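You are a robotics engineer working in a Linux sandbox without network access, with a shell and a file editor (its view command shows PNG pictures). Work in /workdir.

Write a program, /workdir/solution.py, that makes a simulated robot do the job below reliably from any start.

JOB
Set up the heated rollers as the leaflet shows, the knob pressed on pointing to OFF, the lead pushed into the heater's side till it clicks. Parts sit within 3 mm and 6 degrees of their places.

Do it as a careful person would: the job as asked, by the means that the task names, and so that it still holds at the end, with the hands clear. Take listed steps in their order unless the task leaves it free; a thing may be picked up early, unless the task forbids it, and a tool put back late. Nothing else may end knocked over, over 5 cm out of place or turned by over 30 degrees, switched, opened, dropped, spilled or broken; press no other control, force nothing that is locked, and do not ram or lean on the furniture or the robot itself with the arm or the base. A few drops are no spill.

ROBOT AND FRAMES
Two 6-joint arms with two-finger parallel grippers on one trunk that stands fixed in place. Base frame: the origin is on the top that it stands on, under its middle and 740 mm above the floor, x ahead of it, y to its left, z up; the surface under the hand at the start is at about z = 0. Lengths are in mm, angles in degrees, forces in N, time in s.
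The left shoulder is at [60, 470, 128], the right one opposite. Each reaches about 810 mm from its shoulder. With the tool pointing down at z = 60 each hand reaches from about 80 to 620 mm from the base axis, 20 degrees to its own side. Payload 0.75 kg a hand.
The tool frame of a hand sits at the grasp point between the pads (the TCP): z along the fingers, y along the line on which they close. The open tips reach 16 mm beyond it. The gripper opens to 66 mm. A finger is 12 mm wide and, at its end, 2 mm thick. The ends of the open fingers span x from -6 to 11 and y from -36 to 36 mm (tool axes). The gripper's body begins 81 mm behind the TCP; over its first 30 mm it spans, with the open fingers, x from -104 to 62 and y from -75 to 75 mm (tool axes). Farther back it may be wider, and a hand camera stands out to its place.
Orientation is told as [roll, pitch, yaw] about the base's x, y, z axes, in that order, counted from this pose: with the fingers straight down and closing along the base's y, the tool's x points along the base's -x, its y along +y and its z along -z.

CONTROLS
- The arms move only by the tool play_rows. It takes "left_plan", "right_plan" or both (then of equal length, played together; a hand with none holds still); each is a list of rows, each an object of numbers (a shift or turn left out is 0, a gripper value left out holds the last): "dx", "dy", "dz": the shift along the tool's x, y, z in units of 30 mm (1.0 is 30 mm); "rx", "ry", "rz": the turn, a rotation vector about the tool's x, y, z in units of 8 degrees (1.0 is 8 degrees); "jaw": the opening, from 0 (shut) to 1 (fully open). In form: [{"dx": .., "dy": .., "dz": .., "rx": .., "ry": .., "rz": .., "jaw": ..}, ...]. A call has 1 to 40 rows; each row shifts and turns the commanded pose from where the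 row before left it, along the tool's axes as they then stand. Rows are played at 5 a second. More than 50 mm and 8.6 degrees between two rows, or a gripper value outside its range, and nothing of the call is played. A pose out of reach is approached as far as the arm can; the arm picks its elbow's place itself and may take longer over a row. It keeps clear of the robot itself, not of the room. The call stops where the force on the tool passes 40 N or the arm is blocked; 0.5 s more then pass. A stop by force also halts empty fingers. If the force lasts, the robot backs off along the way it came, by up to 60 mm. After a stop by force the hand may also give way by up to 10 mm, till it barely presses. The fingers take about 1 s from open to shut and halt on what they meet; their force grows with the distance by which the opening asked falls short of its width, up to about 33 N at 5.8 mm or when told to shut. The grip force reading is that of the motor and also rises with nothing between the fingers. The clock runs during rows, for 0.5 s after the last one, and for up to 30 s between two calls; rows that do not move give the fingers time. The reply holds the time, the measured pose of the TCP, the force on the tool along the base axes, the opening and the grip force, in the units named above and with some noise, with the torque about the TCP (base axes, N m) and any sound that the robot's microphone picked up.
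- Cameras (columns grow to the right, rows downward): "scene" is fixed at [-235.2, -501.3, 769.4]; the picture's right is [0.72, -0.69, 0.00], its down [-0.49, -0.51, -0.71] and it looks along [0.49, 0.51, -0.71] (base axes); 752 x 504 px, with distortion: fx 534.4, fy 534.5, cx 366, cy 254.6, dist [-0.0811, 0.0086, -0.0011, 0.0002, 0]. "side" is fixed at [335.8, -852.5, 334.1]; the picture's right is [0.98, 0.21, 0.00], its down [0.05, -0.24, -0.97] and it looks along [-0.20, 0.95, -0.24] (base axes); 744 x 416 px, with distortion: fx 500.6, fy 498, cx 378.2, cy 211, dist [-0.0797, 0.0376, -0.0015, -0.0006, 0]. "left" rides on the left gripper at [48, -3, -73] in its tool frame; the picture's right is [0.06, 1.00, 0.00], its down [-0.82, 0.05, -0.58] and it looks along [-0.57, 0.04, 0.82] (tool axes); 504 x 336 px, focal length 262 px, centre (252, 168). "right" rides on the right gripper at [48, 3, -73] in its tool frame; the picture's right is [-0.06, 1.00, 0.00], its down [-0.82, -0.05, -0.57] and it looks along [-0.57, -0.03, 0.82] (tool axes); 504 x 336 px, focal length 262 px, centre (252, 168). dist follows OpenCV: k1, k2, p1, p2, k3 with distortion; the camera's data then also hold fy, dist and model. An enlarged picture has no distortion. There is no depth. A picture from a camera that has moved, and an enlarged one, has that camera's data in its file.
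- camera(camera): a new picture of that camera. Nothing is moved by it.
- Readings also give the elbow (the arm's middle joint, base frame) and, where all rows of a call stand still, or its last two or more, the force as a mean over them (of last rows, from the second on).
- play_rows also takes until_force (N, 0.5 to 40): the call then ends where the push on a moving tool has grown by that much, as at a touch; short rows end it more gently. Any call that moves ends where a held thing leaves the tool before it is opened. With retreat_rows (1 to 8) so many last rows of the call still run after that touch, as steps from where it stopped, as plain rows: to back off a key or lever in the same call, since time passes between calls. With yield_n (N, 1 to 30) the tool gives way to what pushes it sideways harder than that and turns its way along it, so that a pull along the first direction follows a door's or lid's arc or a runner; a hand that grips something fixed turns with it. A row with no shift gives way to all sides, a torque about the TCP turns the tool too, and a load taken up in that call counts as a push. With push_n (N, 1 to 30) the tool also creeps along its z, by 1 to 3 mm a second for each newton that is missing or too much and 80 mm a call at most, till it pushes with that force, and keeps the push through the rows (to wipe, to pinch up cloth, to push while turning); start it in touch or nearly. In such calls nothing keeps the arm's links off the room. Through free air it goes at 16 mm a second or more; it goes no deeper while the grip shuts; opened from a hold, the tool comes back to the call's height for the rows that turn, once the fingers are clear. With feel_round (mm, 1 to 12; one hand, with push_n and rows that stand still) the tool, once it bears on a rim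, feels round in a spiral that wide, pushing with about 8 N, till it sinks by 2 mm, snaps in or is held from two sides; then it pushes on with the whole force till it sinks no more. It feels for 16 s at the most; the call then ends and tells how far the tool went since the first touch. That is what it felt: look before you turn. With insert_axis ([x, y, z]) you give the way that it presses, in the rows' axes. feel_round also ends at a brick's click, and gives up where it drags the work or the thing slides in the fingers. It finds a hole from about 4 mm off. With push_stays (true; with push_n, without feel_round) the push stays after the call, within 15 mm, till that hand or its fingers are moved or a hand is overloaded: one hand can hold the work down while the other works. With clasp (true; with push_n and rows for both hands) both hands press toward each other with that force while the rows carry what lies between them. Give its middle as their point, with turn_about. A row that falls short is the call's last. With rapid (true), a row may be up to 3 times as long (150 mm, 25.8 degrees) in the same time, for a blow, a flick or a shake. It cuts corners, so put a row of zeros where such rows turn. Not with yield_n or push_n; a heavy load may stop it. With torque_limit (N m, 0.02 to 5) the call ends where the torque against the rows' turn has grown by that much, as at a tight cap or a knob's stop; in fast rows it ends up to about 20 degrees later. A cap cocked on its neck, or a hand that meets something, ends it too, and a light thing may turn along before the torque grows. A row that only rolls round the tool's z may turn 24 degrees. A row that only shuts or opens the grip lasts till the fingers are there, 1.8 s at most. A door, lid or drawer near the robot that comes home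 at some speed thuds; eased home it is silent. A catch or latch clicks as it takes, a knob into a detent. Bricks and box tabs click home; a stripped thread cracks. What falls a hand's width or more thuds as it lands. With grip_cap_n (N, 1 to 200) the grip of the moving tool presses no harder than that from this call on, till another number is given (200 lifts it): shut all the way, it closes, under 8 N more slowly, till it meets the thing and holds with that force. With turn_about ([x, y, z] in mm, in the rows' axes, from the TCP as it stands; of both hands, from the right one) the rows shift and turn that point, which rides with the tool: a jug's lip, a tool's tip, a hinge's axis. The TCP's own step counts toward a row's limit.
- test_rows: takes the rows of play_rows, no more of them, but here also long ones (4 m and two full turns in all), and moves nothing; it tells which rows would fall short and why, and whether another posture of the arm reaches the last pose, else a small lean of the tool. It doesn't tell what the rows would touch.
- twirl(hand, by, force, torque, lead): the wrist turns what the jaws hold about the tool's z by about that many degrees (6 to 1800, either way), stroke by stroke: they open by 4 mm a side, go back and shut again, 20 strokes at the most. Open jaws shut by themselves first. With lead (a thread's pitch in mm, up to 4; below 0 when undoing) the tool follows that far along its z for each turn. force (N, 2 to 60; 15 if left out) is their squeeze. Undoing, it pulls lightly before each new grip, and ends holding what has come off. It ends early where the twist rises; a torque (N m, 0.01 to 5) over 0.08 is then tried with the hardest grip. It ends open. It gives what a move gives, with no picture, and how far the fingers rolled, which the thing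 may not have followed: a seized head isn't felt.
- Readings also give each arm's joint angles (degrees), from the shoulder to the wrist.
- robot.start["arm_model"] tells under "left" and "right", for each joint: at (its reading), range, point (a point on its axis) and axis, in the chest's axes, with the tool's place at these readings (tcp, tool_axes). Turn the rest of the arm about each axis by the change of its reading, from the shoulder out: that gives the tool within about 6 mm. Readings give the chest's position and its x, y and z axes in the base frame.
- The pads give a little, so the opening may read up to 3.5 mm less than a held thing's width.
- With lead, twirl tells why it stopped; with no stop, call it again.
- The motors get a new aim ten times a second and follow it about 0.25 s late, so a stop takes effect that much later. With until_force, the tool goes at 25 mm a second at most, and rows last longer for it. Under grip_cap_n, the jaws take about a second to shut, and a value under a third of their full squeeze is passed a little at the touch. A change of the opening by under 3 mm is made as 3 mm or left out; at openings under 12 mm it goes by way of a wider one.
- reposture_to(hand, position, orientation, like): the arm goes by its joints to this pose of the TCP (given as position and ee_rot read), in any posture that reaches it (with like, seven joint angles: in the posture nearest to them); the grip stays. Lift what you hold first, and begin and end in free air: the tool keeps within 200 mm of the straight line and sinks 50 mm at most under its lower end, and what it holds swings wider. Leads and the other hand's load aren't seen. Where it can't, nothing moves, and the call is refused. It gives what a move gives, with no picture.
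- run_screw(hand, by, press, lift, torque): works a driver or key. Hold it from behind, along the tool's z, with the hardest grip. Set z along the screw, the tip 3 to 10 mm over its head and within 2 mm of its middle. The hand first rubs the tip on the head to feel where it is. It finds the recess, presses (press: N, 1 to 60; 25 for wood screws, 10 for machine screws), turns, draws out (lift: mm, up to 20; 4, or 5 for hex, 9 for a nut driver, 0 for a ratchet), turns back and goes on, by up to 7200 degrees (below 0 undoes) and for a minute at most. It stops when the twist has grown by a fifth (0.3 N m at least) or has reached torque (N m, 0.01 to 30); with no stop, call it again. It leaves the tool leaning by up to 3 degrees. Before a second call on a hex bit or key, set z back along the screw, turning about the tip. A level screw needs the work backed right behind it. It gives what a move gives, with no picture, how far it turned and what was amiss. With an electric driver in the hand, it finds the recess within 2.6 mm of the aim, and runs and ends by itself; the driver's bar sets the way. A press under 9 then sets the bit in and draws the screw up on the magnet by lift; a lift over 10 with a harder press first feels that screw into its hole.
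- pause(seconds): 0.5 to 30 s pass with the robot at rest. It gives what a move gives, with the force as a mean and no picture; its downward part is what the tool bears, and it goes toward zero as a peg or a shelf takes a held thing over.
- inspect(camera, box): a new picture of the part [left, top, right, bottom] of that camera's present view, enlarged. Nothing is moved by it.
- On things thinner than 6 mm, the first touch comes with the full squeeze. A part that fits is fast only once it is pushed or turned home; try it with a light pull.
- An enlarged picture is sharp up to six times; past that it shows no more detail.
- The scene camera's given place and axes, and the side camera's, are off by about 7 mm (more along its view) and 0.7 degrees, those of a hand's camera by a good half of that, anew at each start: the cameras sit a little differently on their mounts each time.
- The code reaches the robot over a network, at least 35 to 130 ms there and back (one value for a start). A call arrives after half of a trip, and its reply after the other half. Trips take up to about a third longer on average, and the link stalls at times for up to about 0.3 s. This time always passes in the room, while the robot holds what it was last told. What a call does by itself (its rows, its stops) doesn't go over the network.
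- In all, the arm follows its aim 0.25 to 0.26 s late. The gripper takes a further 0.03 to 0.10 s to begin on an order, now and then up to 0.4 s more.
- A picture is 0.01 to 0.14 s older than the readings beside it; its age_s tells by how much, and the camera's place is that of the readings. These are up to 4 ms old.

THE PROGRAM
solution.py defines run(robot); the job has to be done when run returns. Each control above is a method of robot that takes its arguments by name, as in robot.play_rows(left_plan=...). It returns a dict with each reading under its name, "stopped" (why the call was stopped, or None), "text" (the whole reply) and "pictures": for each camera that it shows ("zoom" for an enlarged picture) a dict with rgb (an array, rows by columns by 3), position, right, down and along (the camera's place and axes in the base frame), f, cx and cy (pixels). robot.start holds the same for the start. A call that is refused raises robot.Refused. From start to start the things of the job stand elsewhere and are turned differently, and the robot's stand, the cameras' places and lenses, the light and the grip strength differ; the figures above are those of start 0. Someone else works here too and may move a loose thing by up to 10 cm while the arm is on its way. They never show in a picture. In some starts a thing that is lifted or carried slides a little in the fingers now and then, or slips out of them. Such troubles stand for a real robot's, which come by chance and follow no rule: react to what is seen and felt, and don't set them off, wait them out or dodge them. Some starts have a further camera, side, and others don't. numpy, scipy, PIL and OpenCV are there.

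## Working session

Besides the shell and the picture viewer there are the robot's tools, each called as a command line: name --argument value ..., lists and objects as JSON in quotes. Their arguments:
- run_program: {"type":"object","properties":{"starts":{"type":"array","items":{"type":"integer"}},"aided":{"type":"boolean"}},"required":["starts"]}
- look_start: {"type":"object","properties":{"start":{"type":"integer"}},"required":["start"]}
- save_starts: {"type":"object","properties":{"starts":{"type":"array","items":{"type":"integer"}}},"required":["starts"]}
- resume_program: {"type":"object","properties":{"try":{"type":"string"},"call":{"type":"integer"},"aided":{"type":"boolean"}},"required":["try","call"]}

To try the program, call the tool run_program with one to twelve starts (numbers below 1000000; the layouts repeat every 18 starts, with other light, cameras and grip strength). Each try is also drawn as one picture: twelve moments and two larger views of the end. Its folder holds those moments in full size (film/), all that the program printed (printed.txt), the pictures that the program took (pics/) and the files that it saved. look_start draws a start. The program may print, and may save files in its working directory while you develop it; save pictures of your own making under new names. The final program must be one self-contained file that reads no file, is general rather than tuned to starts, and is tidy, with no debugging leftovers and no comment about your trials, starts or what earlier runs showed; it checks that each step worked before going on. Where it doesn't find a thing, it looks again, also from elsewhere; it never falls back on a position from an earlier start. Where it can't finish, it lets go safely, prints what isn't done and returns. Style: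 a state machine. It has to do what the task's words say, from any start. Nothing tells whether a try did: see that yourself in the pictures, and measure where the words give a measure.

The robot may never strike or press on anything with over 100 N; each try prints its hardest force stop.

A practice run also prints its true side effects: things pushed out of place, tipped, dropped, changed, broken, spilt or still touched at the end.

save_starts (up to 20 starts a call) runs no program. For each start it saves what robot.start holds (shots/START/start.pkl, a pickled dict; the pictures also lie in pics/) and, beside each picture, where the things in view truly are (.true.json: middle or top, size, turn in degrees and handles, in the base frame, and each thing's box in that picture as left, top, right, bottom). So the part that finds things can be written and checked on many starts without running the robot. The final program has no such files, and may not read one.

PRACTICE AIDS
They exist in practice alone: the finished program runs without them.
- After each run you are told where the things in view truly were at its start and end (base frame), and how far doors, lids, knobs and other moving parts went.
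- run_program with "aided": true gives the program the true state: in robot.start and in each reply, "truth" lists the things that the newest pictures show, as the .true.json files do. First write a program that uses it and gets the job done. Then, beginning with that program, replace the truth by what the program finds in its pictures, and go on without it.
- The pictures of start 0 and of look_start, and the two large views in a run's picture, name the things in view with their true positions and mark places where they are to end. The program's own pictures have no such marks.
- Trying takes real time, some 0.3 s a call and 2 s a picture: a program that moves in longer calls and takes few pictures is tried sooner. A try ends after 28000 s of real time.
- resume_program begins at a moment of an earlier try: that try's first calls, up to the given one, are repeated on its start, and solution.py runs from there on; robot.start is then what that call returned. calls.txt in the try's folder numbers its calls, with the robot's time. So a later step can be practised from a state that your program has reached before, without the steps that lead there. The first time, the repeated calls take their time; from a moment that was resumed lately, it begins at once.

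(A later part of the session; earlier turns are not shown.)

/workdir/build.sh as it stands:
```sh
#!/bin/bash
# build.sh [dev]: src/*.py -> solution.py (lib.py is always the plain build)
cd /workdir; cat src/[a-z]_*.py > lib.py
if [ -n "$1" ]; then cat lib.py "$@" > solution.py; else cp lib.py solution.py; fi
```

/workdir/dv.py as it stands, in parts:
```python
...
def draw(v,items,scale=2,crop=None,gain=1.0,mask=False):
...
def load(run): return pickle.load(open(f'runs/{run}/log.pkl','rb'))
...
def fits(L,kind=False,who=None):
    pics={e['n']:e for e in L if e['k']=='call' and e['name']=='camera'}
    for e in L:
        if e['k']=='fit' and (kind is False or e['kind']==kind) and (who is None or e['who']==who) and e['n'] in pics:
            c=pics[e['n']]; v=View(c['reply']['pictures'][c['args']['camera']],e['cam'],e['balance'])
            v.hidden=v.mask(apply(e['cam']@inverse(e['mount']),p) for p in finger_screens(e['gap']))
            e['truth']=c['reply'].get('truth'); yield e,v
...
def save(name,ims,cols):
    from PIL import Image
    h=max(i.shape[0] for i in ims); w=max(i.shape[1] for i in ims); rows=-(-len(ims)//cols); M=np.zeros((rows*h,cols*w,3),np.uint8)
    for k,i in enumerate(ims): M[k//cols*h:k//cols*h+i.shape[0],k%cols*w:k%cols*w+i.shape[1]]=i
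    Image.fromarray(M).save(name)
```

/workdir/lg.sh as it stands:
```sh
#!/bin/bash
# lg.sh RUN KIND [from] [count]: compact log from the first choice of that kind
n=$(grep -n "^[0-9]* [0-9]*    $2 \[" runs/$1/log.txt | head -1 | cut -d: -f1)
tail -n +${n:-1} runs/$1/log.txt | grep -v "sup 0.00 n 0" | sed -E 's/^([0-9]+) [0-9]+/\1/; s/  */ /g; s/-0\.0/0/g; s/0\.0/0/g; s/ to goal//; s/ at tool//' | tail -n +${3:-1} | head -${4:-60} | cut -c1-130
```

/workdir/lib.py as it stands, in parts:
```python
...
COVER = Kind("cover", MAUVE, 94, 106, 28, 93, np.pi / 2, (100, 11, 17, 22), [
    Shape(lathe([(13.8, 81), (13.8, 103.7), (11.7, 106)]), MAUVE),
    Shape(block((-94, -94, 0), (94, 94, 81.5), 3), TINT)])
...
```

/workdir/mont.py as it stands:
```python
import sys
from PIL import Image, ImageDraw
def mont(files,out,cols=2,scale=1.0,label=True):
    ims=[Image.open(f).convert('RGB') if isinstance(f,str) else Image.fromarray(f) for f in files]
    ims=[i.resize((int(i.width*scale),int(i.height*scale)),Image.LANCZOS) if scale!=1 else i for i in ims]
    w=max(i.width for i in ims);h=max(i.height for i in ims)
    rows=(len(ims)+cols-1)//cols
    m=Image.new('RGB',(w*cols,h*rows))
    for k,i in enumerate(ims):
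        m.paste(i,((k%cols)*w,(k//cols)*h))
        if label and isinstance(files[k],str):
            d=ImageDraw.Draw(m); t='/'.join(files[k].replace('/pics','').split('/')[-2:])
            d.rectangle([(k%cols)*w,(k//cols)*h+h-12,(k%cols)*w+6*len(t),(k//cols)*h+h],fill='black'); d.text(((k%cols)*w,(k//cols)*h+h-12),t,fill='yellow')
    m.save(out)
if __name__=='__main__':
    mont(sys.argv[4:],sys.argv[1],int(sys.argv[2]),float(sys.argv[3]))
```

```bash
cd /workdir && grep -E "^3(7[5-9]|8[0-2]) " runs/fake5/log.txt | cut -c1-120 | head -12; ./build.sh dev.py dev2.py
```

```text
375 497       mv to goal [-0.2 -18.7 -0.4] lag [-0.2 0.3 -0.4]
376 498       mv to goal [0.4 -15.6 -0.2] lag [0.4 -0.1 -0.2]
377 500       push to goal [-0.2 -9.2 0.2] lag [-0.2 -0.2 0.2] rot [-0.0 0.0 -0.0] F [0.0 0.0 0.0] 
377 500 PRESS
378 501       push to goal [-0.8 -3.7 1.3] lag [-0.8 2.5 1.3] rot [0.3 -0.1 0.1] F [0.0 0.0 0.0] [0.0 5.0 -0.0]
379 503       push to goal [-0.0 0.0 0.0] lag [-0.0 0.7 0.0] rot [0.3 -0.1 0.1] F [0.0 0.0 0.0] [0.0 10.0 -0.0]
380 504       HEARD ['heard: snap'] None
380 504       push to goal [-0.0 0.0 0.0] lag [-0.0 -1.0 0.0] rot [0.3 -0.1 0.1] F [0.0 0.0 0.0] [0.0 15.0 -0.0]
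380 504 RELEASE
381 505       push to goal [-0.0 0.0 0.0] lag [0.0 -0.0 0.0] rot [0.0 0.0 0.0] F [0.0 0.0 0.0] 
```

run_program --starts '[16,17,32,35,36,37,41,44,49,50]' --aided true

```text
start 16: the program ran to its end; ended at 603 s after 397 calls; force stops 0; side effects: none; picture: runs/017_start16/film.png
truly, at the start (base frame, mm): large heated roller middle [367.0, -163.0, 31.0], turned -172.0 degrees; large heated roller middle [126.0, 49.0, 31.0], turned -180.0 degrees; large heated roller middle [138.0, -231.0, 31.0], turned 104.0 degrees; medium heated roller middle [171.0, -160.0, 31.0], turned 97.0 degrees; medium heated roller middle [360.0, -233.0, 31.0], turned 104.0 degrees; small heated roller middle [170.0, -77.0, 31.0], turned -127.0 degrees; small heated roller middle [352.0, -280.0, 31.0], turned 89.0 degrees; small heated roller middle [170.0, -26.0, 31.0], turned 38.0 degrees; pin cup middle [329.0, -105.0, 25.0], turned -168.0 degrees; clear cover middle [386.0, 327.0, 53.0], turned 62.0 degrees; heat knob middle [155.0, 295.0, 9.0], turned -69.0 degrees; lead connector middle [243.0, -132.0, 8.0], turned -1.0 degrees; heater lead middle [396.0, -303.0, 3.0]; roller heater middle [353.0, 70.0, 46.0], turned -90.0 degrees; wide-tooth comb middle [334.0, -392.0, 19.0], turned -90.0 degrees; wooden rest middle [333.0, -415.0, 8.0], turned -90.0 degrees
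truly, at the end (base frame, mm): large heated roller middle [440.0, 12.0, 83.0], turned -176.0 degrees; large heated roller middle [439.0, 128.0, 83.0], turned -153.0 degrees; large heated roller middle [440.0, 70.0, 83.0], turned -37.0 degrees; medium heated roller middle [381.0, 128.0, 83.0], turned 122.0 degrees; medium heated roller middle [381.0, 13.0, 83.0], turned 77.0 degrees; small heated roller middle [323.0, 70.0, 83.0], turned -98.0 degrees; small heated roller middle [323.0, 13.0, 83.0], turned 95.0 degrees; small heated roller middle [323.0, 128.0, 83.0], turned 75.0 degrees; pin cup middle [381.0, 70.0, 77.0], turned -178.0 degrees; clear cover middle [381.0, 70.0, 97.0], turned 0.0 degrees; heat knob middle [246.0, 20.0, 53.0], turned -89.0 degrees; lead connector middle [258.0, -43.0, 24.0], turned 0.0 degrees; dripper nozzle middle [278.0, -452.0, 22.0], turned 90.0 degrees; coconut oil bottle middle [378.0, -530.0, 54.0], turned -90.0 degrees; oil cap middle [278.0, -535.0, 22.0], turned 90.0 degrees; wide-tooth comb middle [334.0, -392.0, 19.0], turned -90.0 degrees
All parts are in their places.

start 17: the program ran to its end; ended at 612 s after 407 calls; force stops 0; side effects: none; picture: runs/017_start17/film.png
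truly, at the start (base frame, mm): large heated roller middle [409.0, -29.0, 31.0], turned 81.0 degrees; large heated roller middle [371.0, -125.0, 31.0], turned 95.0 degrees; large heated roller middle [181.0, -37.0, 31.0], turned 69.0 degrees; medium heated roller middle [257.0, -34.0, 31.0], turned -95.0 degrees; medium heated roller middle [304.0, -114.0, 31.0], turned 88.0 degrees; small heated roller middle [127.0, 94.0, 31.0], turned -67.0 degrees; small heated roller middle [465.0, -227.0, 31.0], turned 114.0 degrees; small heated roller middle [320.0, -23.0, 31.0], turned 90.0 degrees; pin cup middle [493.0, -49.0, 25.0], turned 97.0 degrees; clear cover middle [307.0, 394.0, 53.0], turned -151.0 degrees; heat knob middle [108.0, 179.0, 9.0], turned -75.0 degrees; lead connector middle [85.0, -81.0, 8.0], turned 14.0 degrees; heater lead middle [278.0, -206.0, 3.0]; roller heater middle [353.0, 120.0, 46.0], turned -90.0 degrees; mains plug middle [532.0, -125.0, 21.0], turned -76.0 degrees; roller leaflet middle [632.0, 140.0, 133.0], turned -90.0 degrees
truly, at the end (base frame, mm): large heated roller middle [439.0, 178.0, 83.0], turned 84.0 degrees; large heated roller middle [439.0, 62.0, 83.0], turned 60.0 degrees; large heated roller middle [439.0, 120.0, 83.0], turned 108.0 degrees; medium heated roller middle [381.0, 62.0, 83.0], turned -64.0 degrees; medium heated roller middle [381.0, 178.0, 83.0], turned 114.0 degrees; small heated roller middle [323.0, 120.0, 83.0], turned -36.0 degrees; small heated roller middle [323.0, 62.0, 83.0], turned 144.0 degrees; small heated roller middle [323.0, 178.0, 83.0], turned 111.0 degrees; pin cup middle [380.0, 120.0, 77.0], turned 101.0 degrees; clear cover middle [381.0, 119.0, 97.0], turned -180.0 degrees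; heat knob middle [246.0, 70.0, 53.0], turned -89.0 degrees; lead connector middle [258.0, 7.0, 24.0], turned 0.0 degrees; coconut oil bottle middle [378.0, -480.0, 54.0], turned -90.0 degrees; oil cap middle [278.0, -485.0, 22.0], turned 90.0 degrees; dripper nozzle middle [278.0, -402.0, 22.0], turned 90.0 degrees; wide-tooth comb middle [334.0, -342.0, 19.0], turned -90.0 degrees
All parts are in their places.

start 32: the program ran to its end; ended at 617 s after 406 calls; force stops 0; side effects: none; picture: runs/017_start32/film.png
truly, at the start (base frame, mm): large heated roller middle [413.0, -174.0, 31.0], turned -99.0 degrees; large heated roller middle [342.0, -326.0, 31.0], turned 92.0 degrees; large heated roller middle [285.0, -245.0, 31.0], turned 97.0 degrees; medium heated roller middle [470.0, -155.0, 31.0], turned 81.0 degrees; medium heated roller middle [192.0, -304.0, 31.0], turned -137.0 degrees; small heated roller middle [363.0, -385.0, 31.0], turned -179.0 degrees; small heated roller middle [536.0, -230.0, 31.0], turned 88.0 degrees; small heated roller middle [83.0, -92.0, 31.0], turned -102.0 degrees; pin cup middle [180.0, -67.0, 25.0], turned 62.0 degrees; clear cover middle [343.0, 321.0, 53.0], turned -159.0 degrees; heat knob middle [143.0, -1.0, 9.0], turned 59.0 degrees; lead connector middle [103.0, -204.0, 8.0], turned 3.0 degrees; roller heater middle [353.0, 20.0, 46.0], turned -90.0 degrees; heater lead middle [327.0, -342.0, 3.0]; roller leaflet middle [619.0, 145.0, 133.0], turned -89.0 degrees; wide-tooth comb middle [333.0, -442.0, 19.0], turned -90.0 degrees
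truly, at the end (base frame, mm): large heated roller middle [439.0, 20.0, 83.0], turned -111.0 degrees; large heated roller middle [440.0, 78.0, 83.0], turned -117.0 degrees; large heated roller middle [440.0, -38.0, 83.0], turned 112.0 degrees; medium heated roller middle [381.0, 78.0, 83.0], turned 107.0 degrees; medium heated roller middle [381.0, -38.0, 83.0], turned -153.0 degrees; small heated roller middle [323.0, -38.0, 83.0], turned -152.0 degrees; small heated roller middle [323.0, 79.0, 83.0], turned 113.0 degrees; small heated roller middle [323.0, 20.0, 83.0], turned -130.0 degrees; pin cup middle [381.0, 19.0, 77.0], turned 55.0 degrees; clear cover middle [382.0, 20.0, 97.0], turned -180.0 degrees; heat knob middle [246.0, -30.0, 53.0], turned -88.0 degrees; lead connector middle [258.0, -93.0, 24.0], turned 0.0 degrees; wide-tooth comb middle [334.0, -442.0, 19.0], turned -90.0 degrees; dripper nozzle middle [278.0, -502.0, 22.0], turned 90.0 degrees; wooden rest middle [333.0, -465.0, 8.0], turned -90.0 degrees; coconut oil bottle middle [378.0, -580.0, 54.0], turned -90.0 degrees
All parts are in their places.

start 35: the program ran to its end; ended at 622 s after 412 calls; force stops 0; side effects: none; picture: runs/017_start35/film.png
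truly, at the start (base frame, mm): large heated roller middle [409.0, -29.0, 31.0], turned 81.0 degrees; large heated roller middle [371.0, -125.0, 31.0], turned 95.0 degrees; large heated roller middle [181.0, -37.0, 31.0], turned 69.0 degrees; medium heated roller middle [257.0, -34.0, 31.0], turned -95.0 degrees; medium heated roller middle [304.0, -114.0, 31.0], turned 88.0 degrees; small heated roller middle [127.0, 94.0, 31.0], turned -67.0 degrees; small heated roller middle [465.0, -227.0, 31.0], turned 114.0 degrees; small heated roller middle [320.0, -23.0, 31.0], turned 90.0 degrees; pin cup middle [493.0, -49.0, 25.0], turned 97.0 degrees; clear cover middle [307.0, 394.0, 53.0], turned -151.0 degrees; heat knob middle [108.0, 179.0, 9.0], turned -75.0 degrees; lead connector middle [85.0, -81.0, 8.0], turned 14.0 degrees; roller heater middle [353.0, 120.0, 46.0], turned -90.0 degrees; heater lead middle [278.0, -206.0, 3.0]; mains plug middle [532.0, -125.0, 21.0], turned -76.0 degrees; roller leaflet middle [632.0, 140.0, 133.0], turned -90.0 degrees
truly, at the end (base frame, mm): large heated roller middle [440.0, 178.0, 83.0], turned 101.0 degrees; large heated roller middle [439.0, 62.0, 83.0], turned 74.0 degrees; large heated roller middle [439.0, 120.0, 83.0], turned 109.0 degrees; medium heated roller middle [381.0, 62.0, 83.0], turned -72.0 degrees; medium heated roller middle [381.0, 178.0, 83.0], turned 110.0 degrees; small heated roller middle [323.0, 120.0, 83.0], turned -28.0 degrees; small heated roller middle [323.0, 63.0, 83.0], turned 150.0 degrees; small heated roller middle [323.0, 178.0, 83.0], turned 120.0 degrees; pin cup middle [380.0, 120.0, 77.0], turned 94.0 degrees; clear cover middle [381.0, 120.0, 97.0], turned 180.0 degrees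; heat knob middle [246.0, 70.0, 53.0], turned -89.0 degrees; lead connector middle [258.0, 7.0, 24.0], turned 0.0 degrees; coconut oil bottle middle [378.0, -480.0, 54.0], turned -90.0 degrees; oil cap middle [278.0, -485.0, 22.0], turned 90.0 degrees; dripper nozzle middle [278.0, -402.0, 22.0], turned 90.0 degrees; wide-tooth comb middle [334.0, -342.0, 19.0], turned -90.0 degrees
All parts are in their places.

start 36: the program ran to its end; ended at 582 s after 409 calls; force stops 0; side effects: none; picture: runs/017_start36/film.png
truly, at the start (base frame, mm): large heated roller middle [442.0, -233.0, 31.0], turned -61.0 degrees; large heated roller middle [315.0, -348.0, 31.0], turned 55.0 degrees; large heated roller middle [297.0, -241.0, 31.0], turned 76.0 degrees; medium heated roller middle [82.0, -237.0, 31.0], turned 108.0 degrees; medium heated roller middle [273.0, -180.0, 31.0], turned -72.0 degrees; small heated roller middle [177.0, -142.0, 31.0], turned -103.0 degrees; small heated roller middle [467.0, -165.0, 31.0], turned -106.0 degrees; small heated roller middle [352.0, -272.0, 31.0], turned 88.0 degrees; pin cup middle [365.0, -208.0, 25.0], turned -98.0 degrees; clear cover middle [314.0, 233.0, 53.0], turned -98.0 degrees; heat knob middle [134.0, 179.0, 9.0], turned 162.0 degrees; lead connector middle [232.0, -252.0, 8.0], turned 9.0 degrees; heater lead middle [410.0, -396.0, 3.0]; roller heater middle [353.0, -30.0, 46.0], turned -90.0 degrees; wide-tooth comb middle [334.0, -492.0, 19.0], turned -90.0 degrees; wooden rest middle [333.0, -515.0, 8.0], turned -90.0 degrees
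truly, at the end (base frame, mm): large heated roller middle [439.0, 29.0, 83.0], turned -49.0 degrees; large heated roller middle [440.0, -30.0, 83.0], turned 84.0 degrees; large heated roller middle [440.0, -88.0, 83.0], turned 81.0 degrees; medium heated roller middle [381.0, -88.0, 83.0], turned 16.0 degrees; medium heated roller middle [381.0, 29.0, 83.0], turned -83.0 degrees; small heated roller middle [323.0, 28.0, 83.0], turned -124.0 degrees; small heated roller middle [323.0, -30.0, 83.0], turned -121.0 degrees; small heated roller middle [323.0, -88.0, 83.0], turned 96.0 degrees; pin cup middle [382.0, -30.0, 77.0], turned -91.0 degrees; clear cover middle [381.0, -30.0, 97.0], turned -89.0 degrees; heat knob middle [246.0, -80.0, 53.0], turned -89.0 degrees; lead connector middle [258.0, -143.0, 24.0], turned 0.0 degrees; wide-tooth comb middle [334.0, -492.0, 19.0], turned -90.0 degrees; dripper nozzle middle [278.0, -552.0, 22.0], turned 90.0 degrees; wooden rest middle [333.0, -515.0, 8.0], turned -90.0 degrees; coconut oil bottle middle [378.0, -630.0, 54.0], turned -90.0 degrees
All parts are in their places.

start 37: the program ran to its end; ended at 630 s after 424 calls; force stops 0; side effects: none; picture: runs/017_start37/film.png
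truly, at the start (base frame, mm): large heated roller middle [131.0, -71.0, 31.0], turned -153.0 degrees; large heated roller middle [261.0, -243.0, 31.0], turned 100.0 degrees; large heated roller middle [142.0, -181.0, 31.0], turned 0.0 degrees; medium heated roller middle [389.0, -230.0, 31.0], turned 91.0 degrees; medium heated roller middle [80.0, -246.0, 31.0], turned 75.0 degrees; small heated roller middle [334.0, -170.0, 31.0], turned -86.0 degrees; small heated roller middle [343.0, -329.0, 31.0], turned 71.0 degrees; small heated roller middle [353.0, -127.0, 31.0], turned 90.0 degrees; pin cup middle [435.0, -132.0, 25.0], turned -63.0 degrees; clear cover middle [284.0, 333.0, 53.0], turned 168.0 degrees; heat knob middle [91.0, -6.0, 9.0], turned -14.0 degrees; lead connector middle [51.0, -146.0, 8.0], turned 1.0 degrees; roller heater middle [303.0, 20.0, 46.0], turned -90.0 degrees; roller leaflet middle [582.0, 40.0, 133.0], turned -90.0 degrees; heater lead middle [211.0, -314.0, 3.0]; mains plug middle [475.0, -294.0, 21.0], turned -89.0 degrees
truly, at the end (base frame, mm): large heated roller middle [389.0, 78.0, 83.0], turned -145.0 degrees; large heated roller middle [389.0, 21.0, 83.0], turned 100.0 degrees; large heated roller middle [390.0, -38.0, 83.0], turned -18.0 degrees; medium heated roller middle [331.0, 79.0, 83.0], turned 113.0 degrees; medium heated roller middle [332.0, -38.0, 83.0], turned -13.0 degrees; small heated roller middle [273.0, 78.0, 83.0], turned -75.0 degrees; small heated roller middle [273.0, 21.0, 83.0], turned 116.0 degrees; small heated roller middle [273.0, -38.0, 83.0], turned 122.0 degrees; pin cup middle [331.0, 20.0, 77.0], turned -38.0 degrees; clear cover middle [331.0, 20.0, 97.0], turned -180.0 degrees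; heat knob middle [196.0, -30.0, 53.0], turned -91.0 degrees; wide-tooth comb middle [284.0, -442.0, 19.0], turned -90.0 degrees; coconut oil bottle middle [328.0, -580.0, 54.0], turned -90.0 degrees; wooden rest middle [283.0, -465.0, 8.0], turned -90.0 degrees; heater lead middle [260.0, -300.0, 6.0]; drinking straw middle [303.0, 740.0, 84.0], turned 90.0 degrees
Setback: the cover does not enter its place
All parts are in their places.

start 41: the program ran to its end; ended at 609 s after 394 calls; force stops 0; side effects: none; picture: runs/017_start41/film.png
truly, at the start (base frame, mm): large heated roller middle [358.0, -187.0, 31.0], turned 141.0 degrees; large heated roller middle [435.0, -177.0, 31.0], turned -98.0 degrees; large heated roller middle [310.0, -277.0, 31.0], turned 98.0 degrees; medium heated roller middle [430.0, -264.0, 31.0], turned 83.0 degrees; medium heated roller middle [116.0, -284.0, 31.0], turned 155.0 degrees; small heated roller middle [138.0, -213.0, 31.0], turned -145.0 degrees; small heated roller middle [222.0, -205.0, 31.0], turned 18.0 degrees; small heated roller middle [274.0, -216.0, 31.0], turned 24.0 degrees; pin cup middle [124.0, -83.0, 25.0], turned -73.0 degrees; clear cover middle [306.0, 219.0, 53.0], turned -92.0 degrees; heat knob middle [124.0, 7.0, 9.0], turned 38.0 degrees; lead connector middle [178.0, -318.0, 8.0], turned 17.0 degrees; roller heater middle [303.0, -30.0, 46.0], turned -90.0 degrees; roller leaflet middle [582.0, -10.0, 133.0], turned -90.0 degrees; heater lead middle [364.0, -411.0, 3.0]; wide-tooth comb middle [284.0, -492.0, 19.0], turned -90.0 degrees
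truly, at the end (base frame, mm): large heated roller middle [389.0, 28.0, 83.0], turned 155.0 degrees; large heated roller middle [389.0, -29.0, 83.0], turned -95.0 degrees; large heated roller middle [389.0, -88.0, 83.0], turned 125.0 degrees; medium heated roller middle [331.0, 28.0, 83.0], turned 96.0 degrees; medium heated roller middle [331.0, -87.0, 83.0], turned 82.0 degrees; small heated roller middle [273.0, 28.0, 83.0], turned -132.0 degrees; small heated roller middle [273.0, -87.0, 83.0], turned -2.0 degrees; small heated roller middle [273.0, -30.0, 83.0], turned 42.0 degrees; pin cup middle [331.0, -30.0, 77.0], turned -101.0 degrees; clear cover middle [331.0, -30.0, 97.0], turned -90.0 degrees; heat knob middle [196.0, -80.0, 53.0], turned -89.0 degrees; lead connector middle [208.0, -143.0, 24.0], turned 0.0 degrees; wide-tooth comb middle [284.0, -492.0, 19.0], turned -90.0 degrees; wooden rest middle [283.0, -515.0, 8.0], turned -90.0 degrees; dripper nozzle middle [228.0, -552.0, 22.0], turned 90.0 degrees; drinking straw middle [303.0, 690.0, 84.0], turned 90.0 degrees
All parts are in their places.

start 44: the program ran to its end; ended at 619 s after 406 calls; force stops 0; side effects: none; picture: runs/017_start44/film.png
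truly, at the start (base frame, mm): large heated roller middle [470.0, -151.0, 31.0], turned -39.0 degrees; large heated roller middle [91.0, -286.0, 31.0], turned -6.0 degrees; large heated roller middle [165.0, -177.0, 31.0], turned -174.0 degrees; medium heated roller middle [318.0, -195.0, 31.0], turned 61.0 degrees; medium heated roller middle [188.0, -250.0, 31.0], turned 116.0 degrees; small heated roller middle [409.0, -191.0, 31.0], turned 130.0 degrees; small heated roller middle [467.0, -313.0, 31.0], turned 105.0 degrees; small heated roller middle [265.0, -251.0, 31.0], turned 174.0 degrees; pin cup middle [123.0, -41.0, 25.0], turned 125.0 degrees; clear cover middle [199.0, 279.0, 53.0], turned -132.0 degrees; heat knob middle [131.0, 26.0, 9.0], turned -133.0 degrees; lead connector middle [89.0, -218.0, 8.0], turned 5.0 degrees; roller heater middle [353.0, 20.0, 46.0], turned -90.0 degrees; heater lead middle [310.0, -315.0, 4.0]; mains plug middle [523.0, -333.0, 21.0], turned -85.0 degrees; wide-tooth comb middle [333.0, -442.0, 19.0], turned -90.0 degrees
truly, at the end (base frame, mm): large heated roller middle [440.0, -38.0, 83.0], turned -14.0 degrees; large heated roller middle [439.0, 20.0, 83.0], turned -163.0 degrees; large heated roller middle [440.0, 78.0, 83.0], turned -132.0 degrees; medium heated roller middle [381.0, 79.0, 83.0], turned 40.0 degrees; medium heated roller middle [381.0, -37.0, 83.0], turned 98.0 degrees; small heated roller middle [323.0, 79.0, 83.0], turned 149.0 degrees; small heated roller middle [323.0, 21.0, 83.0], turned 146.0 degrees; small heated roller middle [323.0, -38.0, 83.0], turned 176.0 degrees; pin cup middle [381.0, 20.0, 77.0], turned 109.0 degrees; clear cover middle [382.0, 20.0, 97.0], turned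 -90.0 degrees; heat knob middle [246.0, -30.0, 53.0], turned -92.0 degrees; lead connector middle [258.0, -93.0, 24.0], turned 0.0 degrees; wide-tooth comb middle [334.0, -442.0, 19.0], turned -90.0 degrees; dripper nozzle middle [278.0, -502.0, 22.0], turned 90.0 degrees; wooden rest middle [333.0, -465.0, 8.0], turned -90.0 degrees; coconut oil bottle middle [378.0, -580.0, 54.0], turned -90.0 degrees
All parts are in their places.

start 49: the program ran to its end; ended at 666 s after 420 calls; force stops 0; side effects: none; picture: runs/017_start49/film.png
truly, at the start (base frame, mm): large heated roller middle [472.0, -95.0, 31.0], turned 103.0 degrees; large heated roller middle [403.0, -108.0, 31.0], turned -101.0 degrees; large heated roller middle [335.0, -186.0, 31.0], turned 108.0 degrees; medium heated roller middle [262.0, -254.0, 31.0], turned 91.0 degrees; medium heated roller middle [343.0, -110.0, 31.0], turned 22.0 degrees; small heated roller middle [246.0, -123.0, 31.0], turned 164.0 degrees; small heated roller middle [199.0, -246.0, 31.0], turned -101.0 degrees; small heated roller middle [171.0, 55.0, 31.0], turned 56.0 degrees; pin cup middle [100.0, -131.0, 25.0], turned 73.0 degrees; clear cover middle [429.0, 387.0, 53.0], turned 36.0 degrees; heat knob middle [130.0, 202.0, 9.0], turned -71.0 degrees; lead connector middle [175.0, -114.0, 8.0], turned -11.0 degrees; roller heater middle [353.0, 70.0, 46.0], turned -90.0 degrees; heater lead middle [307.0, -309.0, 3.0]; roller leaflet middle [626.0, 72.0, 133.0], turned -92.0 degrees; wide-tooth comb middle [334.0, -392.0, 19.0], turned -90.0 degrees
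truly, at the end (base frame, mm): large heated roller middle [439.0, 71.0, 83.0], turned 90.0 degrees; large heated roller middle [439.0, 128.0, 83.0], turned -40.0 degrees; large heated roller middle [439.0, 13.0, 83.0], turned 107.0 degrees; medium heated roller middle [381.0, 13.0, 83.0], turned 112.0 degrees; medium heated roller middle [381.0, 128.0, 83.0], turned 47.0 degrees; small heated roller middle [323.0, 71.0, 83.0], turned 169.0 degrees; small heated roller middle [323.0, 13.0, 83.0], turned -114.0 degrees; small heated roller middle [323.0, 128.0, 83.0], turned 102.0 degrees; pin cup middle [381.0, 70.0, 77.0], turned 106.0 degrees; clear cover middle [381.0, 70.0, 97.0], turned 0.0 degrees; heat knob middle [246.0, 20.0, 53.0], turned -88.0 degrees; lead connector middle [258.0, -43.0, 24.0], turned 0.0 degrees; dripper nozzle middle [278.0, -452.0, 22.0], turned 90.0 degrees; coconut oil bottle middle [378.0, -530.0, 54.0], turned -90.0 degrees; oil cap middle [278.0, -535.0, 22.0], turned 90.0 degrees; wide-tooth comb middle [334.0, -392.0, 19.0], turned -90.0 degrees
All parts are in their places.

start 50: the program ran to its end; ended at 627 s after 404 calls; force stops 0; side effects: none; picture: runs/017_start50/film.png
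truly, at the start (base frame, mm): large heated roller middle [413.0, -174.0, 31.0], turned -99.0 degrees; large heated roller middle [342.0, -326.0, 31.0], turned 92.0 degrees; large heated roller middle [285.0, -245.0, 31.0], turned 97.0 degrees; medium heated roller middle [470.0, -155.0, 31.0], turned 81.0 degrees; medium heated roller middle [192.0, -304.0, 31.0], turned -137.0 degrees; small heated roller middle [363.0, -385.0, 31.0], turned -179.0 degrees; small heated roller middle [536.0, -230.0, 31.0], turned 88.0 degrees; small heated roller middle [83.0, -92.0, 31.0], turned -102.0 degrees; pin cup middle [180.0, -67.0, 25.0], turned 62.0 degrees; clear cover middle [343.0, 321.0, 53.0], turned -159.0 degrees; heat knob middle [143.0, -1.0, 9.0], turned 59.0 degrees; lead connector middle [103.0, -204.0, 8.0], turned 3.0 degrees; roller heater middle [353.0, 20.0, 46.0], turned -90.0 degrees; heater lead middle [327.0, -342.0, 3.0]; roller leaflet middle [619.0, 145.0, 133.0], turned -89.0 degrees; wide-tooth comb middle [333.0, -442.0, 19.0], turned -90.0 degrees
truly, at the end (base frame, mm): large heated roller middle [439.0, 20.0, 83.0], turned -135.0 degrees; large heated roller middle [439.0, 78.0, 83.0], turned -122.0 degrees; large heated roller middle [439.0, -38.0, 83.0], turned 116.0 degrees; medium heated roller middle [382.0, 78.0, 83.0], turned 107.0 degrees; medium heated roller middle [381.0, -37.0, 83.0], turned -147.0 degrees; small heated roller middle [323.0, -38.0, 83.0], turned -154.0 degrees; small heated roller middle [323.0, 78.0, 83.0], turned 115.0 degrees; small heated roller middle [323.0, 20.0, 83.0], turned -132.0 degrees; pin cup middle [381.0, 19.0, 77.0], turned 47.0 degrees; clear cover middle [380.0, 20.0, 97.0], turned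 -180.0 degrees; heat knob middle [246.0, -30.0, 53.0], turned -88.0 degrees; lead connector middle [258.0, -93.0, 24.0], turned 0.0 degrees; wide-tooth comb middle [334.0, -442.0, 19.0], turned -90.0 degrees; dripper nozzle middle [278.0, -502.0, 22.0], turned 90.0 degrees; wooden rest middle [333.0, -465.0, 8.0], turned -90.0 degrees; coconut oil bottle middle [378.0, -580.0, 54.0], turned -90.0 degrees
All parts are in their places.
```

```bash
cd /workdir; cp -r src old/src_017; cat > ld.sh <<'E'
#!/bin/bash
for r in runs/$1_start*; do r=${r#runs/}; echo -n "== ${r#*start} $(./lg.sh $r lead 1 1 | grep -o 'tilt [0-9]*') "; ./lg.sh $r lead 1 2000 | awk '/CARRY/{f=1} f' | awk '/RELEASE|RECOVER/{exit} {print}' | grep -E "fit_held|push|HEARD" | sed -E 's/^[0-9]+ //; s/ lag.*F/ F/; s/\] \[[^]]*\]$/]/; s/fit_held lead sup/H/; s/seen.*//; s/HEARD.*/SNAP/; s/push //; s/F \[(-?[0-9]+)[.0-9]* (-?[0-9]+)[.0-9]* (-?[0-9]+)[.0-9]*\]/F\1,\2,\3/' | tr '\n' ' '; echo; done 2>&1 | cut -c1-460
E
chmod +x ld.sh; ./ld.sh 017; ./lg.sh 017_start37 cover 1 60 | cut -c1-110
```

```text
== 16 tilt 22 H 0.81  [-9.7 196.9 24.6] F-1,-0,12  [-9.6 197.0 24.6] F-0,0,14 H 0.85  [1.1 -22.4 -16.0] F-1,-2,9  [0.3 -11.1 -0.1] F-4,-10,2  [-0.2 -9.7 0.2] F-4,-10,2 [0 -6.9 0.2] F-4,-12,0 [0.2 -5.1 0.1] F-6,-17,2 SNAP [0 -0.7 0.1] F-4,-16,-1 
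== 17 tilt 22 H 0.88  [-7.9 197.8 21.2] F-2,2,10  [-7.9 197.8 21.2] F-3,2,19 H 0.83  [-0.1 -21.0 -15.1] F0,0,9  [-0.1 -10.7 0] F-2,-8,0  [-0.1 -9.4 -0.1] F-3,-11,2 [0 -6.7 -0.2] F-3,-11,0 [0.1 -4.9 -0.2] F-7,-21,4 SNAP [0 -0.4 -0.3] F-5,-19,-1 
== 32 tilt 22 H 0.92  [-10.3 196.5 23.9] F-1,2,11  [-10.2 196.5 23.8] F-1,3,13 H 0.87  [0.3 -22.6 -15.2] F-1,-2,11  [0.7 -10.8 -0.2] F-6,-10,4  [0.4 -9.5 -0.4] F-3,-9,2 [0.1 -8.4 -0.2] F-4,-11,0 [0.1 -5.8 -0.4] F-5,-14,-1 [0.4 -4.9 -0.4] F-6,-18,0 SNAP [0.3 0 -0.7] F-3,-12,-2 
== 35 tilt 22 H 0.86  [-7.8 197.7 22.9] F-3,3,13  [-7.8 197.7 22.9] F-2,0,16 H 0.80  [0.4 -21.5 -14.2] F-2,-3,9  [0.5 -10.5 -0.6] F-4,-10,2  [0.1 -8.8 -0.6] F-4,-11,1 [0.1 -6.4 -0.6] F-3,-10,-0 [0.3 -5.8 -0.6] F-6,-18,-0 [0.2 -4.7 -0.6] F-7,-21,1 SNAP [0.2 -0.4 -0.7] F-2,-15,1 
== 36 tilt 22 H 0.83  [-10 196.4 26.5] F-2,3,13  [-9.9 196.3 26.6] F-1,3,16 H 0.78  [0 -22.5 -16.3] F-2,-3,11  [0.2 -11.4 0.1] F-4,-7,2  [0.1 -11.1 0] F-7,-15,7 [-0.6 -7.1 0.3] F-4,-8,0 [-0.7 -5.2 0.1] F-8,-17,5 [-0.4 -4.7 0.3] F-9,-20,5 SNAP [-0.7 -0.7 0.2] F-7,-15,-1 
== 37 tilt 22 H 0.94  [-10.9 198.1 25.2] F-2,1,11  [-10.9 198.1 25.2] F-0,0,13 H 0.84  [0.1 -21.6 -15.5] F-0,-2,12  [0.6 -11.1 0.2] F-4,-9,2  [-0.1 -10.2 -0.1] F-5,-16,6 [0 -6.3 0.1] F-3,-11,1 [0.1 -4.5 0.3] F-5,-20,2 SNAP [-0.1 -0.1 -0.1] F-3,-14,-2 
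== 41 tilt 8 H 0.84  [-6.7 196.6 23.9] F-1,0,7  [-6.6 196.7 23.9] F-0,2,11 H 0.70  [0.7 -23.4 -16.0] F-2,-4,18  [0.6 -11.6 0.3] F-2,-7,2  [0.1 -10.6 0.3] F-5,-12,4 [0.3 -7.9 0.4] F-3,-9,-1 [0.6 -6.0 0.3] F-5,-17,2 SNAP [0.6 -1.0 0.1] F-4,-16,-1 
== 44 tilt 15 H 0.88  [-7.9 195.8 26.0] F-0,0,7  [-7.9 195.9 26.0] F-0,0,10 H 0.84  [-0.3 -22.8 -15.9] F-1,-1,8  [0.5 -10.8 0.1] F-4,-8,2  [0.5 -10.7 0] F-6,-15,6 [-0.1 -6.8 0] F-4,-10,1 [0.1 -5.6 0] F-6,-16,0 [-0.3 -4.7 0.2] F-7,-20,0 SNAP [-0.4 -0.3 -0.1] F-4,-17,-3 
== 49 tilt 22 H 0.88  [-9.1 196.7 25.8] F-2,0,8  [-9.1 196.7 25.8] F-1,1,14 H 0.86  [0.4 -23.0 -15.3] F-0,-2,8  [0.1 -10.8 -0.7] F-5,-11,3  [-0.2 -9.0 -0.3] F-4,-10,1 [-0.2 -6.4 -0.2] F-5,-13,0 [-0.2 -5.4 -0.3] F-7,-20,3 SNAP [-0.2 -0.9 -0.8] F-5,-15,-2 
== 50 tilt 22 H 0.77  [-8.1 196.1 27.0] F-2,0,10  [-8.1 196.0 27.0] F-2,0,14 H 0.78  [0.3 -21.3 -14.5] F-1,-3,13  [0.4 -10.8 -0.1] F-3,-7,3  [0.3 -10.7 0.1] F-6,-13,6 [-0.1 -8.3 0.4] F-2,-7,-1 [0 -5.7 0] F-5,-14,0 [0.1 -4.4 -0.1] F-7,-20,3 SNAP [0.1 -0.4 -0.2] F-3,-16,1 
320 cover [-18.7 312.1 0] seat 0 left cost 0.6 tilt 8 q [-60.5 30.4 61.9 4.1 80.9 -31.3]
320 APPROACH
324 sight_heater sup 0.97 n 28 [0.4 -0.6 0.5 -0.1 0 0]
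324 sight_parts cover sup 0.92 seen 0.86 [0.9 0.3 0.5 -0.3 -0.3 0.1] T-me [-0.9 0.4 -0.5] tilt 0 yaw 0
326 sight_heater sup 1.00 n 30 [0.7 -0.8 0.7 -0.1 0 0]
326 sight_parts cover sup 0.90 seen 0.67 [-0.1 0 0.6 -0.3 -0.3 -0.1] T-me [-0.8 0.4 -0.6] tilt 0 yaw 0
326 GRIP
331 gap 26.9 32.7
332 mv [-48.1 312.7 -36.1] lag [-1.8 -0.1 -3.6]
333 fit_held cover sup 0.71 seen 0.46 [0.2 0 0.3 0.1 0 0] T-me [-0.8 0.6 0.8] tilt 0 yaw 0
333 CARRY
334 mv [-3.1 -0.7 82.3] lag [-3.1 -0.7 -0.7]
335 fit_held cover sup 0.32 seen 0.48 [-0.1 -0.4 0 -0.1 0 -0.1] T-me [0 1.2 0.7] tilt 1 yaw 0
335 SLID sup 0.58 [2.5 7.4 4.2 2.0 -0.4 0.4] T-me [5.5 -1.3 -3.5] tilt 1 yaw -0
335 sight_heater sup 0.90 n 141 [0.3 0.3 -0.4 -0.1 0.1 -0.1]
335 sight_heater sup 0.90 n 141 [0 0 0 0 0 0]
336 mv [-0.3 -0.1 84.9] lag [-0.3 -0.1 -2.0]
336 HOVER
337 mv [-0.2 0.6 23.5] lag [-0.2 0.6 -0.5]
338 fit_held cover sup 0.39 seen 0.51 [-0.1 -0.1 0.1 0 0 0] T-me [5.1 -1.3 -2.6] tilt 3 yaw -0
338 sight_heater sup 0.78 n 120 [0.3 0.4 -0.2 -0.2 0 -0.1]
338 ALIGN
339 mv [-0.7 0.3 16.2] lag [-0.7 0.3 1.2]
340 mv [-0.1 -0.5 14.2] lag [-0.1 -0.5 2.7]
341 mv [0.2 -0.4 12.8] lag [0.2 -0.4 1.3]
341 ENTER
342 push [3.4 -1.1 8.0] lag [3.4 -1.1 4.5] rot [-0.6 -0.5 0.4] F [2.0 -0.3 6.3] 
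343 push [3.5 -1.1 7.9] lag [3.5 -1.1 4.5] rot [-0.6 -0.5 0.3] F [2.4 -2.5 8.7] 
344 push [3.5 -0.7 7.8] lag [4.9 0.7 4.7] rot [-0.5 -0.4 0.3] F [1.0 2.1 7.7] 
345 push [3.5 -0.8 8.0] lag [1.9 0.8 5.1] rot [-0.3 -0.3 0.3] F [-5.2 10.3 2.0] 
346 push [3.5 -0.8 7.7] lag [1.7 -2.6 4.8] rot [-0.7 -0.6 0.2] F [7.4 -11.8 3.0] 
347 push [0.8 -0.3 7.4] lag [2.7 -2.3 4.8] rot [-0.8 -0.4 -0.1] F [5.4 -7.2 -2.5] 
348 push [0.4 -0.4 6.9] lag [2.5 1.8 4.7] rot [-0.3 -0.3 -0.2] F [-5.3 10.7 2.5] 
349 push [0.4 -0.7 7.4] lag [-1.9 1.6 5.9] rot [-0.1 -0.1 -0.3] F [-9.0 14.7 2.5] 
350 push [0.2 -0.3 6.7] lag [-2.3 -2.7 4.7] rot [-0.6 -0.2 -0.5] F [3.9 -10.1 4.0] 
351 push [-3.2 1.3 3.2] lag [-0.5 -1.3 2.1] rot [-0.2 -0.2 -0.2] F [5.4 -11.2 1.7] 
352 push [-2.3 0.3 3.2] lag [0.6 3.1 5.7] rot [0.1 -0.2 -0.7] F [-8.8 15.9 2.7] 
353 push [-3.2 0.9 3.3] lag [-6.2 4.0 5.8] rot [0.6 0.4 -0.6] F [-11.8 19.9 9.4] 
354 push [-2.4 0 2.8] lag [-5.6 -3.1 5.3] rot [-0.3 -0.1 -0.8] F [1.4 -8.4 4.4] 
355 push [-2.5 1.2 3.0] lag [0.8 -2.1 5.5] rot [-0.5 -0.3 -0.7] F [5.3 -11.2 3.3] 
356 push [-2.3 0.1 3.0] lag [1.2 3.6 5.5] rot [0 -0.2 -0.7] F [-7.4 16.1 2.6] 
357 push [-3.4 1.0 3.1] lag [-7.1 4.8 5.6] rot [0.7 0.5 -0.6] F [-14.6 22.0 5.8] 
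357 SETBACK Setback('the cover does not enter its place')
357 RECOVER
358 push [-3.4 0.9 3.2] lag [0 -0.1 0.1] rot [0 0 0] F [-2.8 4.6 2.0] 
358 WITHDRAW
359 push [-3.7 1.9 8.9] lag [-0.3 0.9 -2.4] rot [0.2 0.1 -0.1] F [0.3 -1.1 -5.3] 
360 push [-3.2 1.3 15.3] lag [0.6 -0.5 -1.5] rot [-0.1 0 0] F [0.9 -0.5 -5.8] 
361 CARRY
362 mv [-1.3 1.0 77.9] lag [-1.3 1.0 -5.1]
363 fit_held cover sup 0.30 seen 0.51 [0.1 -0.1 0.1 -0.1 0 0] T-me [3.8 -1.4 -3.0] tilt 0 yaw 1
363 sight_heater sup 0.93 n 142 [0.1 -0.1 -0.2 0 0 0]
364 mv [0.2 0.2 83.6] lag [0.2 0.2 0.6]
364 HOVER
365 mv [0.3 0.1 22.9] lag [0.3 0.1 -1.1]
366 fit_held cover sup 0.30 seen 0.51 [0.2 0.1 0.1 0 0 0] T-me [3.5 -2.0 -3.0] tilt 1 yaw 0
366 SLID sup 0.55 [-5.2 -7.0 -3.4 -2.0 1.9 -1.5] T-me [-1.5 1.5 0.6] tilt 1 yaw 2
366 sight_heater sup 0.77 n 116 [0.1 0.2 0 -0.2 -0.1 0]
366 ALIGN
367 mv [-0.2 -0.1 15.0] lag [-0.2 -0.1 0]
```

View /workdir/runs/017_start37/film.png

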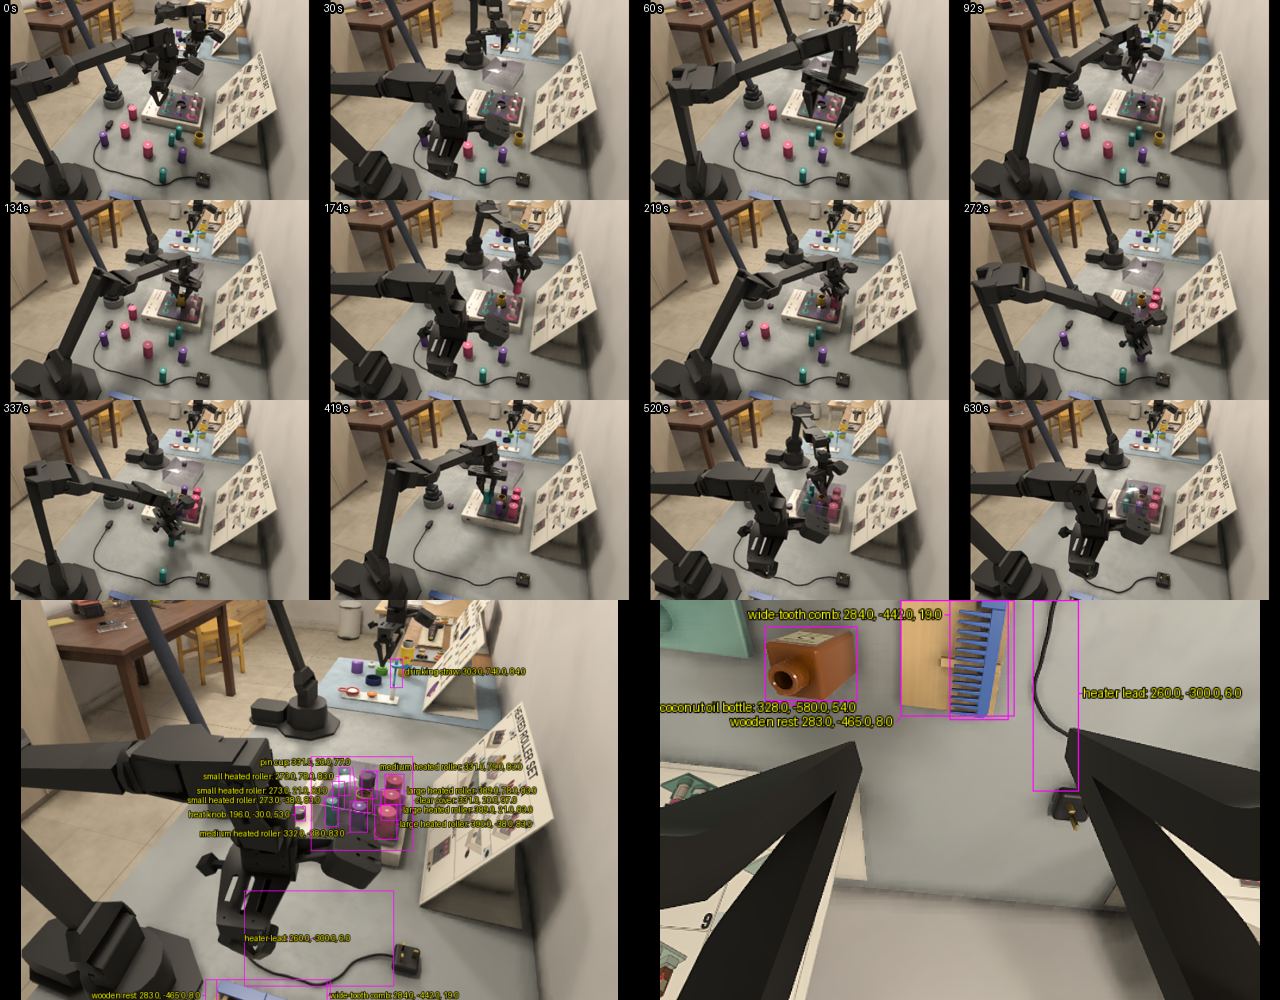

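```bash
cd /workdir && cat > y1.py <<'E'
from dv import *
import glob
ims=[]; keep=[]
for d in sorted(glob.glob('runs/01[457]_start*')):
    run=d[5:]; st,L=load(run); seen=set(); o=[]
    for e,v in fits(L,'cover','fit_held'):
        if e['n'] in seen: continue
        seen.add(e['n']); o.append(round(float(e['out'][2]),2))
        if len(seen)<=4: keep.append((run,len(seen),e,v))
        if run=='017_start37' and len(seen)<=3 or run=='017_start36' and len(seen)<=3: ims.append(draw(v,[(COVER.model,e['out'][0])],1,gain=1.4))
    print(run,o[:4],end='; ')
pickle.dump(keep,open('v/coverheld.pkl','wb'))
save('v/a.png',[cv2.resize(i,None,fx=1.3,fy=1.3) for i in ims],3)
E
python y1.py; echo; grep -h SLID runs/017_*/log.txt runs/015_*[^5]/log.txt | cut -c1-120 | head -30
```

```text
014_start0 []; 014_start1 [0.82, 0.69, 0.69, 0.64]; 014_start12 [0.91, 0.05, 0.57, 0.73]; 014_start13 [0.81, 0.46, 0.62, 0.73]; 014_start2 [0.76, 0.41, 0.72, 0.8]; 014_start3 [0.8, 0.45, 0.47, 0.67]; 014_start6 [0.75, 0.36, 0.37, 0.54]; 014_start7 [0.47, 0.53, 0.4, 0.55]; 014_start9 [0.83, 0.38, 0.48, 0.63]; 015_start18 [0.86, 0.76, 0.68, 0.77]; 015_start22 [0.92, 0.57, 0.73, 0.73]; 015_start23 [0.77, 0.42, 0.49, 0.58]; 015_start26 [0.85, 0.48, 0.37, 0.62]; 015_start28 [0.09, 0.45, 0.63, 0.69]; 015_start29 [0.59, 0.36, 0.74, 0.59]; 015_start32 [0.91, 0.12, 0.36, 0.5]; 015_start33 [0.85, 0.53, 0.66, 0.66]; 015_start34 [0.66, 0.52, 0.86, 0.72]; 015_start35 [0.69, 0.6, 0.74, 0.74]; 017_start16 [0.75, 0.47, 0.74, 0.69]; 017_start17 [0.85, 0.51, 0.69, 0.78]; 017_start32 [0.92, 0.57, 0.4, 0.5]; 017_start35 [0.64, 0.54, 0.67, 0.72]; 017_start36 [0.83, 0.65, 0.52, 0.6]; 017_start37 [0.71, 0.32, 0.39, 0.3]; 017_start41 [0.88, 0.41, 0.54, 0.57]; 017_start44 [0.91, 0.51, 0.36, 0.58]; 017_start49 [0.75, 0.46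, 0.45, 0.61]; 017_start50 [0.81, 0.63, 0.43, 0.48]; 
173 292     SLID sup 0.96 [-0.5 -1.7 -4.2 1.5 -0.2 0.0] T-me [0.1 -0.1 4.8] tilt 0 yaw 0
175 297     SLID sup 0.91 [-0.2 -1.6 -2.8 -0.9 0.1 0.0] T-me [-0.9 1.2 0.5] tilt 3 yaw -0
228 370     SLID sup 0.98 [-0.1 -0.7 -3.1 -1.4 0.4 -0.0] T-me [-0.1 -0.3 2.2] tilt 0 yaw 0
56 124     SLID sup 0.85 [-2.6 -2.7 -0.3 -0.6 0.2 -0.0] T-me [0.2 2.5 -1.1] tilt 1 yaw 0
86 172     SLID sup 0.76 [-0.2 0.4 -7.0 -1.1 -0.3 -0.0] T-me [0.5 -0.2 0.4] tilt 1 yaw -0
113 205     SLID sup 0.92 [-0.7 0.9 -1.6 0.0 -0.4 -0.1] T-me [0.7 -0.4 -0.6] tilt 0 yaw -0
172 291     SLID sup 0.84 [0.0 0.4 3.6 -0.5 -0.3 -0.0] T-me [0.6 -0.6 -0.2] tilt 0 yaw -0
258 396     SLID sup 0.97 [0.0 -0.4 4.3 -0.7 -0.2 -0.0] T-me [0.8 -0.4 -1.4] tilt 0 yaw 0
289 439     SLID sup 0.91 [-2.1 -1.2 1.1 -0.5 0.8 0.0] T-me [0.1 0.0 0.8] tilt 0 yaw -0
379 562     SLID sup 0.87 [0.4 0.1 -2.8 0.2 0.9 0.0] T-me [-1.6 1.9 3.1] tilt 90 yaw -1
58 132     SLID sup 0.98 [0.7 0.1 -3.6 0.4 -0.3 -0.2] T-me [-1.2 0.3 1.7] tilt 0 yaw -0
89 174     SLID sup 0.94 [0.3 -0.9 5.5 -0.5 -0.2 -0.1] T-me [0.3 0.6 -1.0] tilt 0 yaw -0
239 373     SLID sup 0.99 [0.7 -2.1 3.1 -1.3 -0.6 0.0] T-me [0.6 0.2 -0.8] tilt 0 yaw 0
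383 571     SLID sup 0.88 [1.1 0.1 -2.5 0.3 0.8 0.5] T-me [-2.3 2.7 2.4] tilt 90 yaw 0
89 157     SLID sup 0.96 [-1.9 -1.0 -0.6 -0.6 1.1 -0.0] T-me [0.9 0.7 0.1] tilt 1 yaw 0
167 272     SLID sup 0.95 [-3.0 -1.7 -0.4 -0.5 0.9 0.0] T-me [1.0 1.2 -0.5] tilt 0 yaw 0
274 411     SLID sup 1.00 [1.3 1.4 1.7 1.1 -0.9 -0.0] T-me [0.0 0.3 -0.6] tilt 0 yaw 0
335 494     SLID sup 0.58 [2.5 7.4 4.2 2.0 -0.4 0.4] T-me [5.5 -1.3 -3.5] tilt 1 yaw -0
366 536     SLID sup 0.55 [-5.2 -7.0 -3.4 -2.0 1.9 -1.5] T-me [-1.5 1.5 0.6] tilt 1 yaw 2
232 367     SLID sup 0.92 [-1.0 -1.4 -2.2 -2.3 1.9 -0.1] T-me [-1.0 -1.1 1.7] tilt 1 yaw -0
97 180     SLID sup 0.99 [-0.1 1.2 3.4 -0.1 0.1 -0.0] T-me [-0.2 3.1 -2.8] tilt 1 yaw 0
129 223     SLID sup 0.95 [-0.9 -1.4 2.2 -0.2 0.1 0.1] T-me [2.0 1.7 -1.6] tilt 0 yaw 0
131 226     SLID sup 0.89 [1.3 1.9 -2.4 2.3 -1.4 -0.0] T-me [0.2 1.0 0.3] tilt 3 yaw 0
186 294     SLID sup 0.98 [-0.8 -1.7 1.4 -0.8 0.2 -0.0] T-me [1.3 1.6 -1.0] tilt 0 yaw 0
302 439     SLID sup 0.91 [1.6 0.2 -4.1 -0.0 0.0 -0.0] T-me [0.4 -0.1 1.9] tilt 1 yaw 0
310 448     SLID sup 0.53 [-4.8 -1.0 3.0 -0.7 2.8 -0.0] T-me [0.4 2.6 -1.0] tilt 0 yaw 0
291 468     SLID sup 1.00 [0.6 1.8 1.6 1.5 -0.5 -0.0] T-me [0.4 0.4 0.5] tilt 0 yaw 0
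224 377     SLID sup 0.97 [0.7 -1.0 1.8 -1.6 -0.9 -0.0] T-me [0.2 1.1 -0.8] tilt 0 yaw 0
252 416     SLID sup 0.96 [-1.9 3.0 1.6 1.3 0.9 -0.0] T-me [1.7 -0.4 -1.3] tilt 0 yaw 0
337 539     SLID sup 0.87 [3.2 -2.2 0.5 -0.1 -0.7 0.7] T-me [-0.4 0.1 -0.1] tilt 0 yaw 0
```

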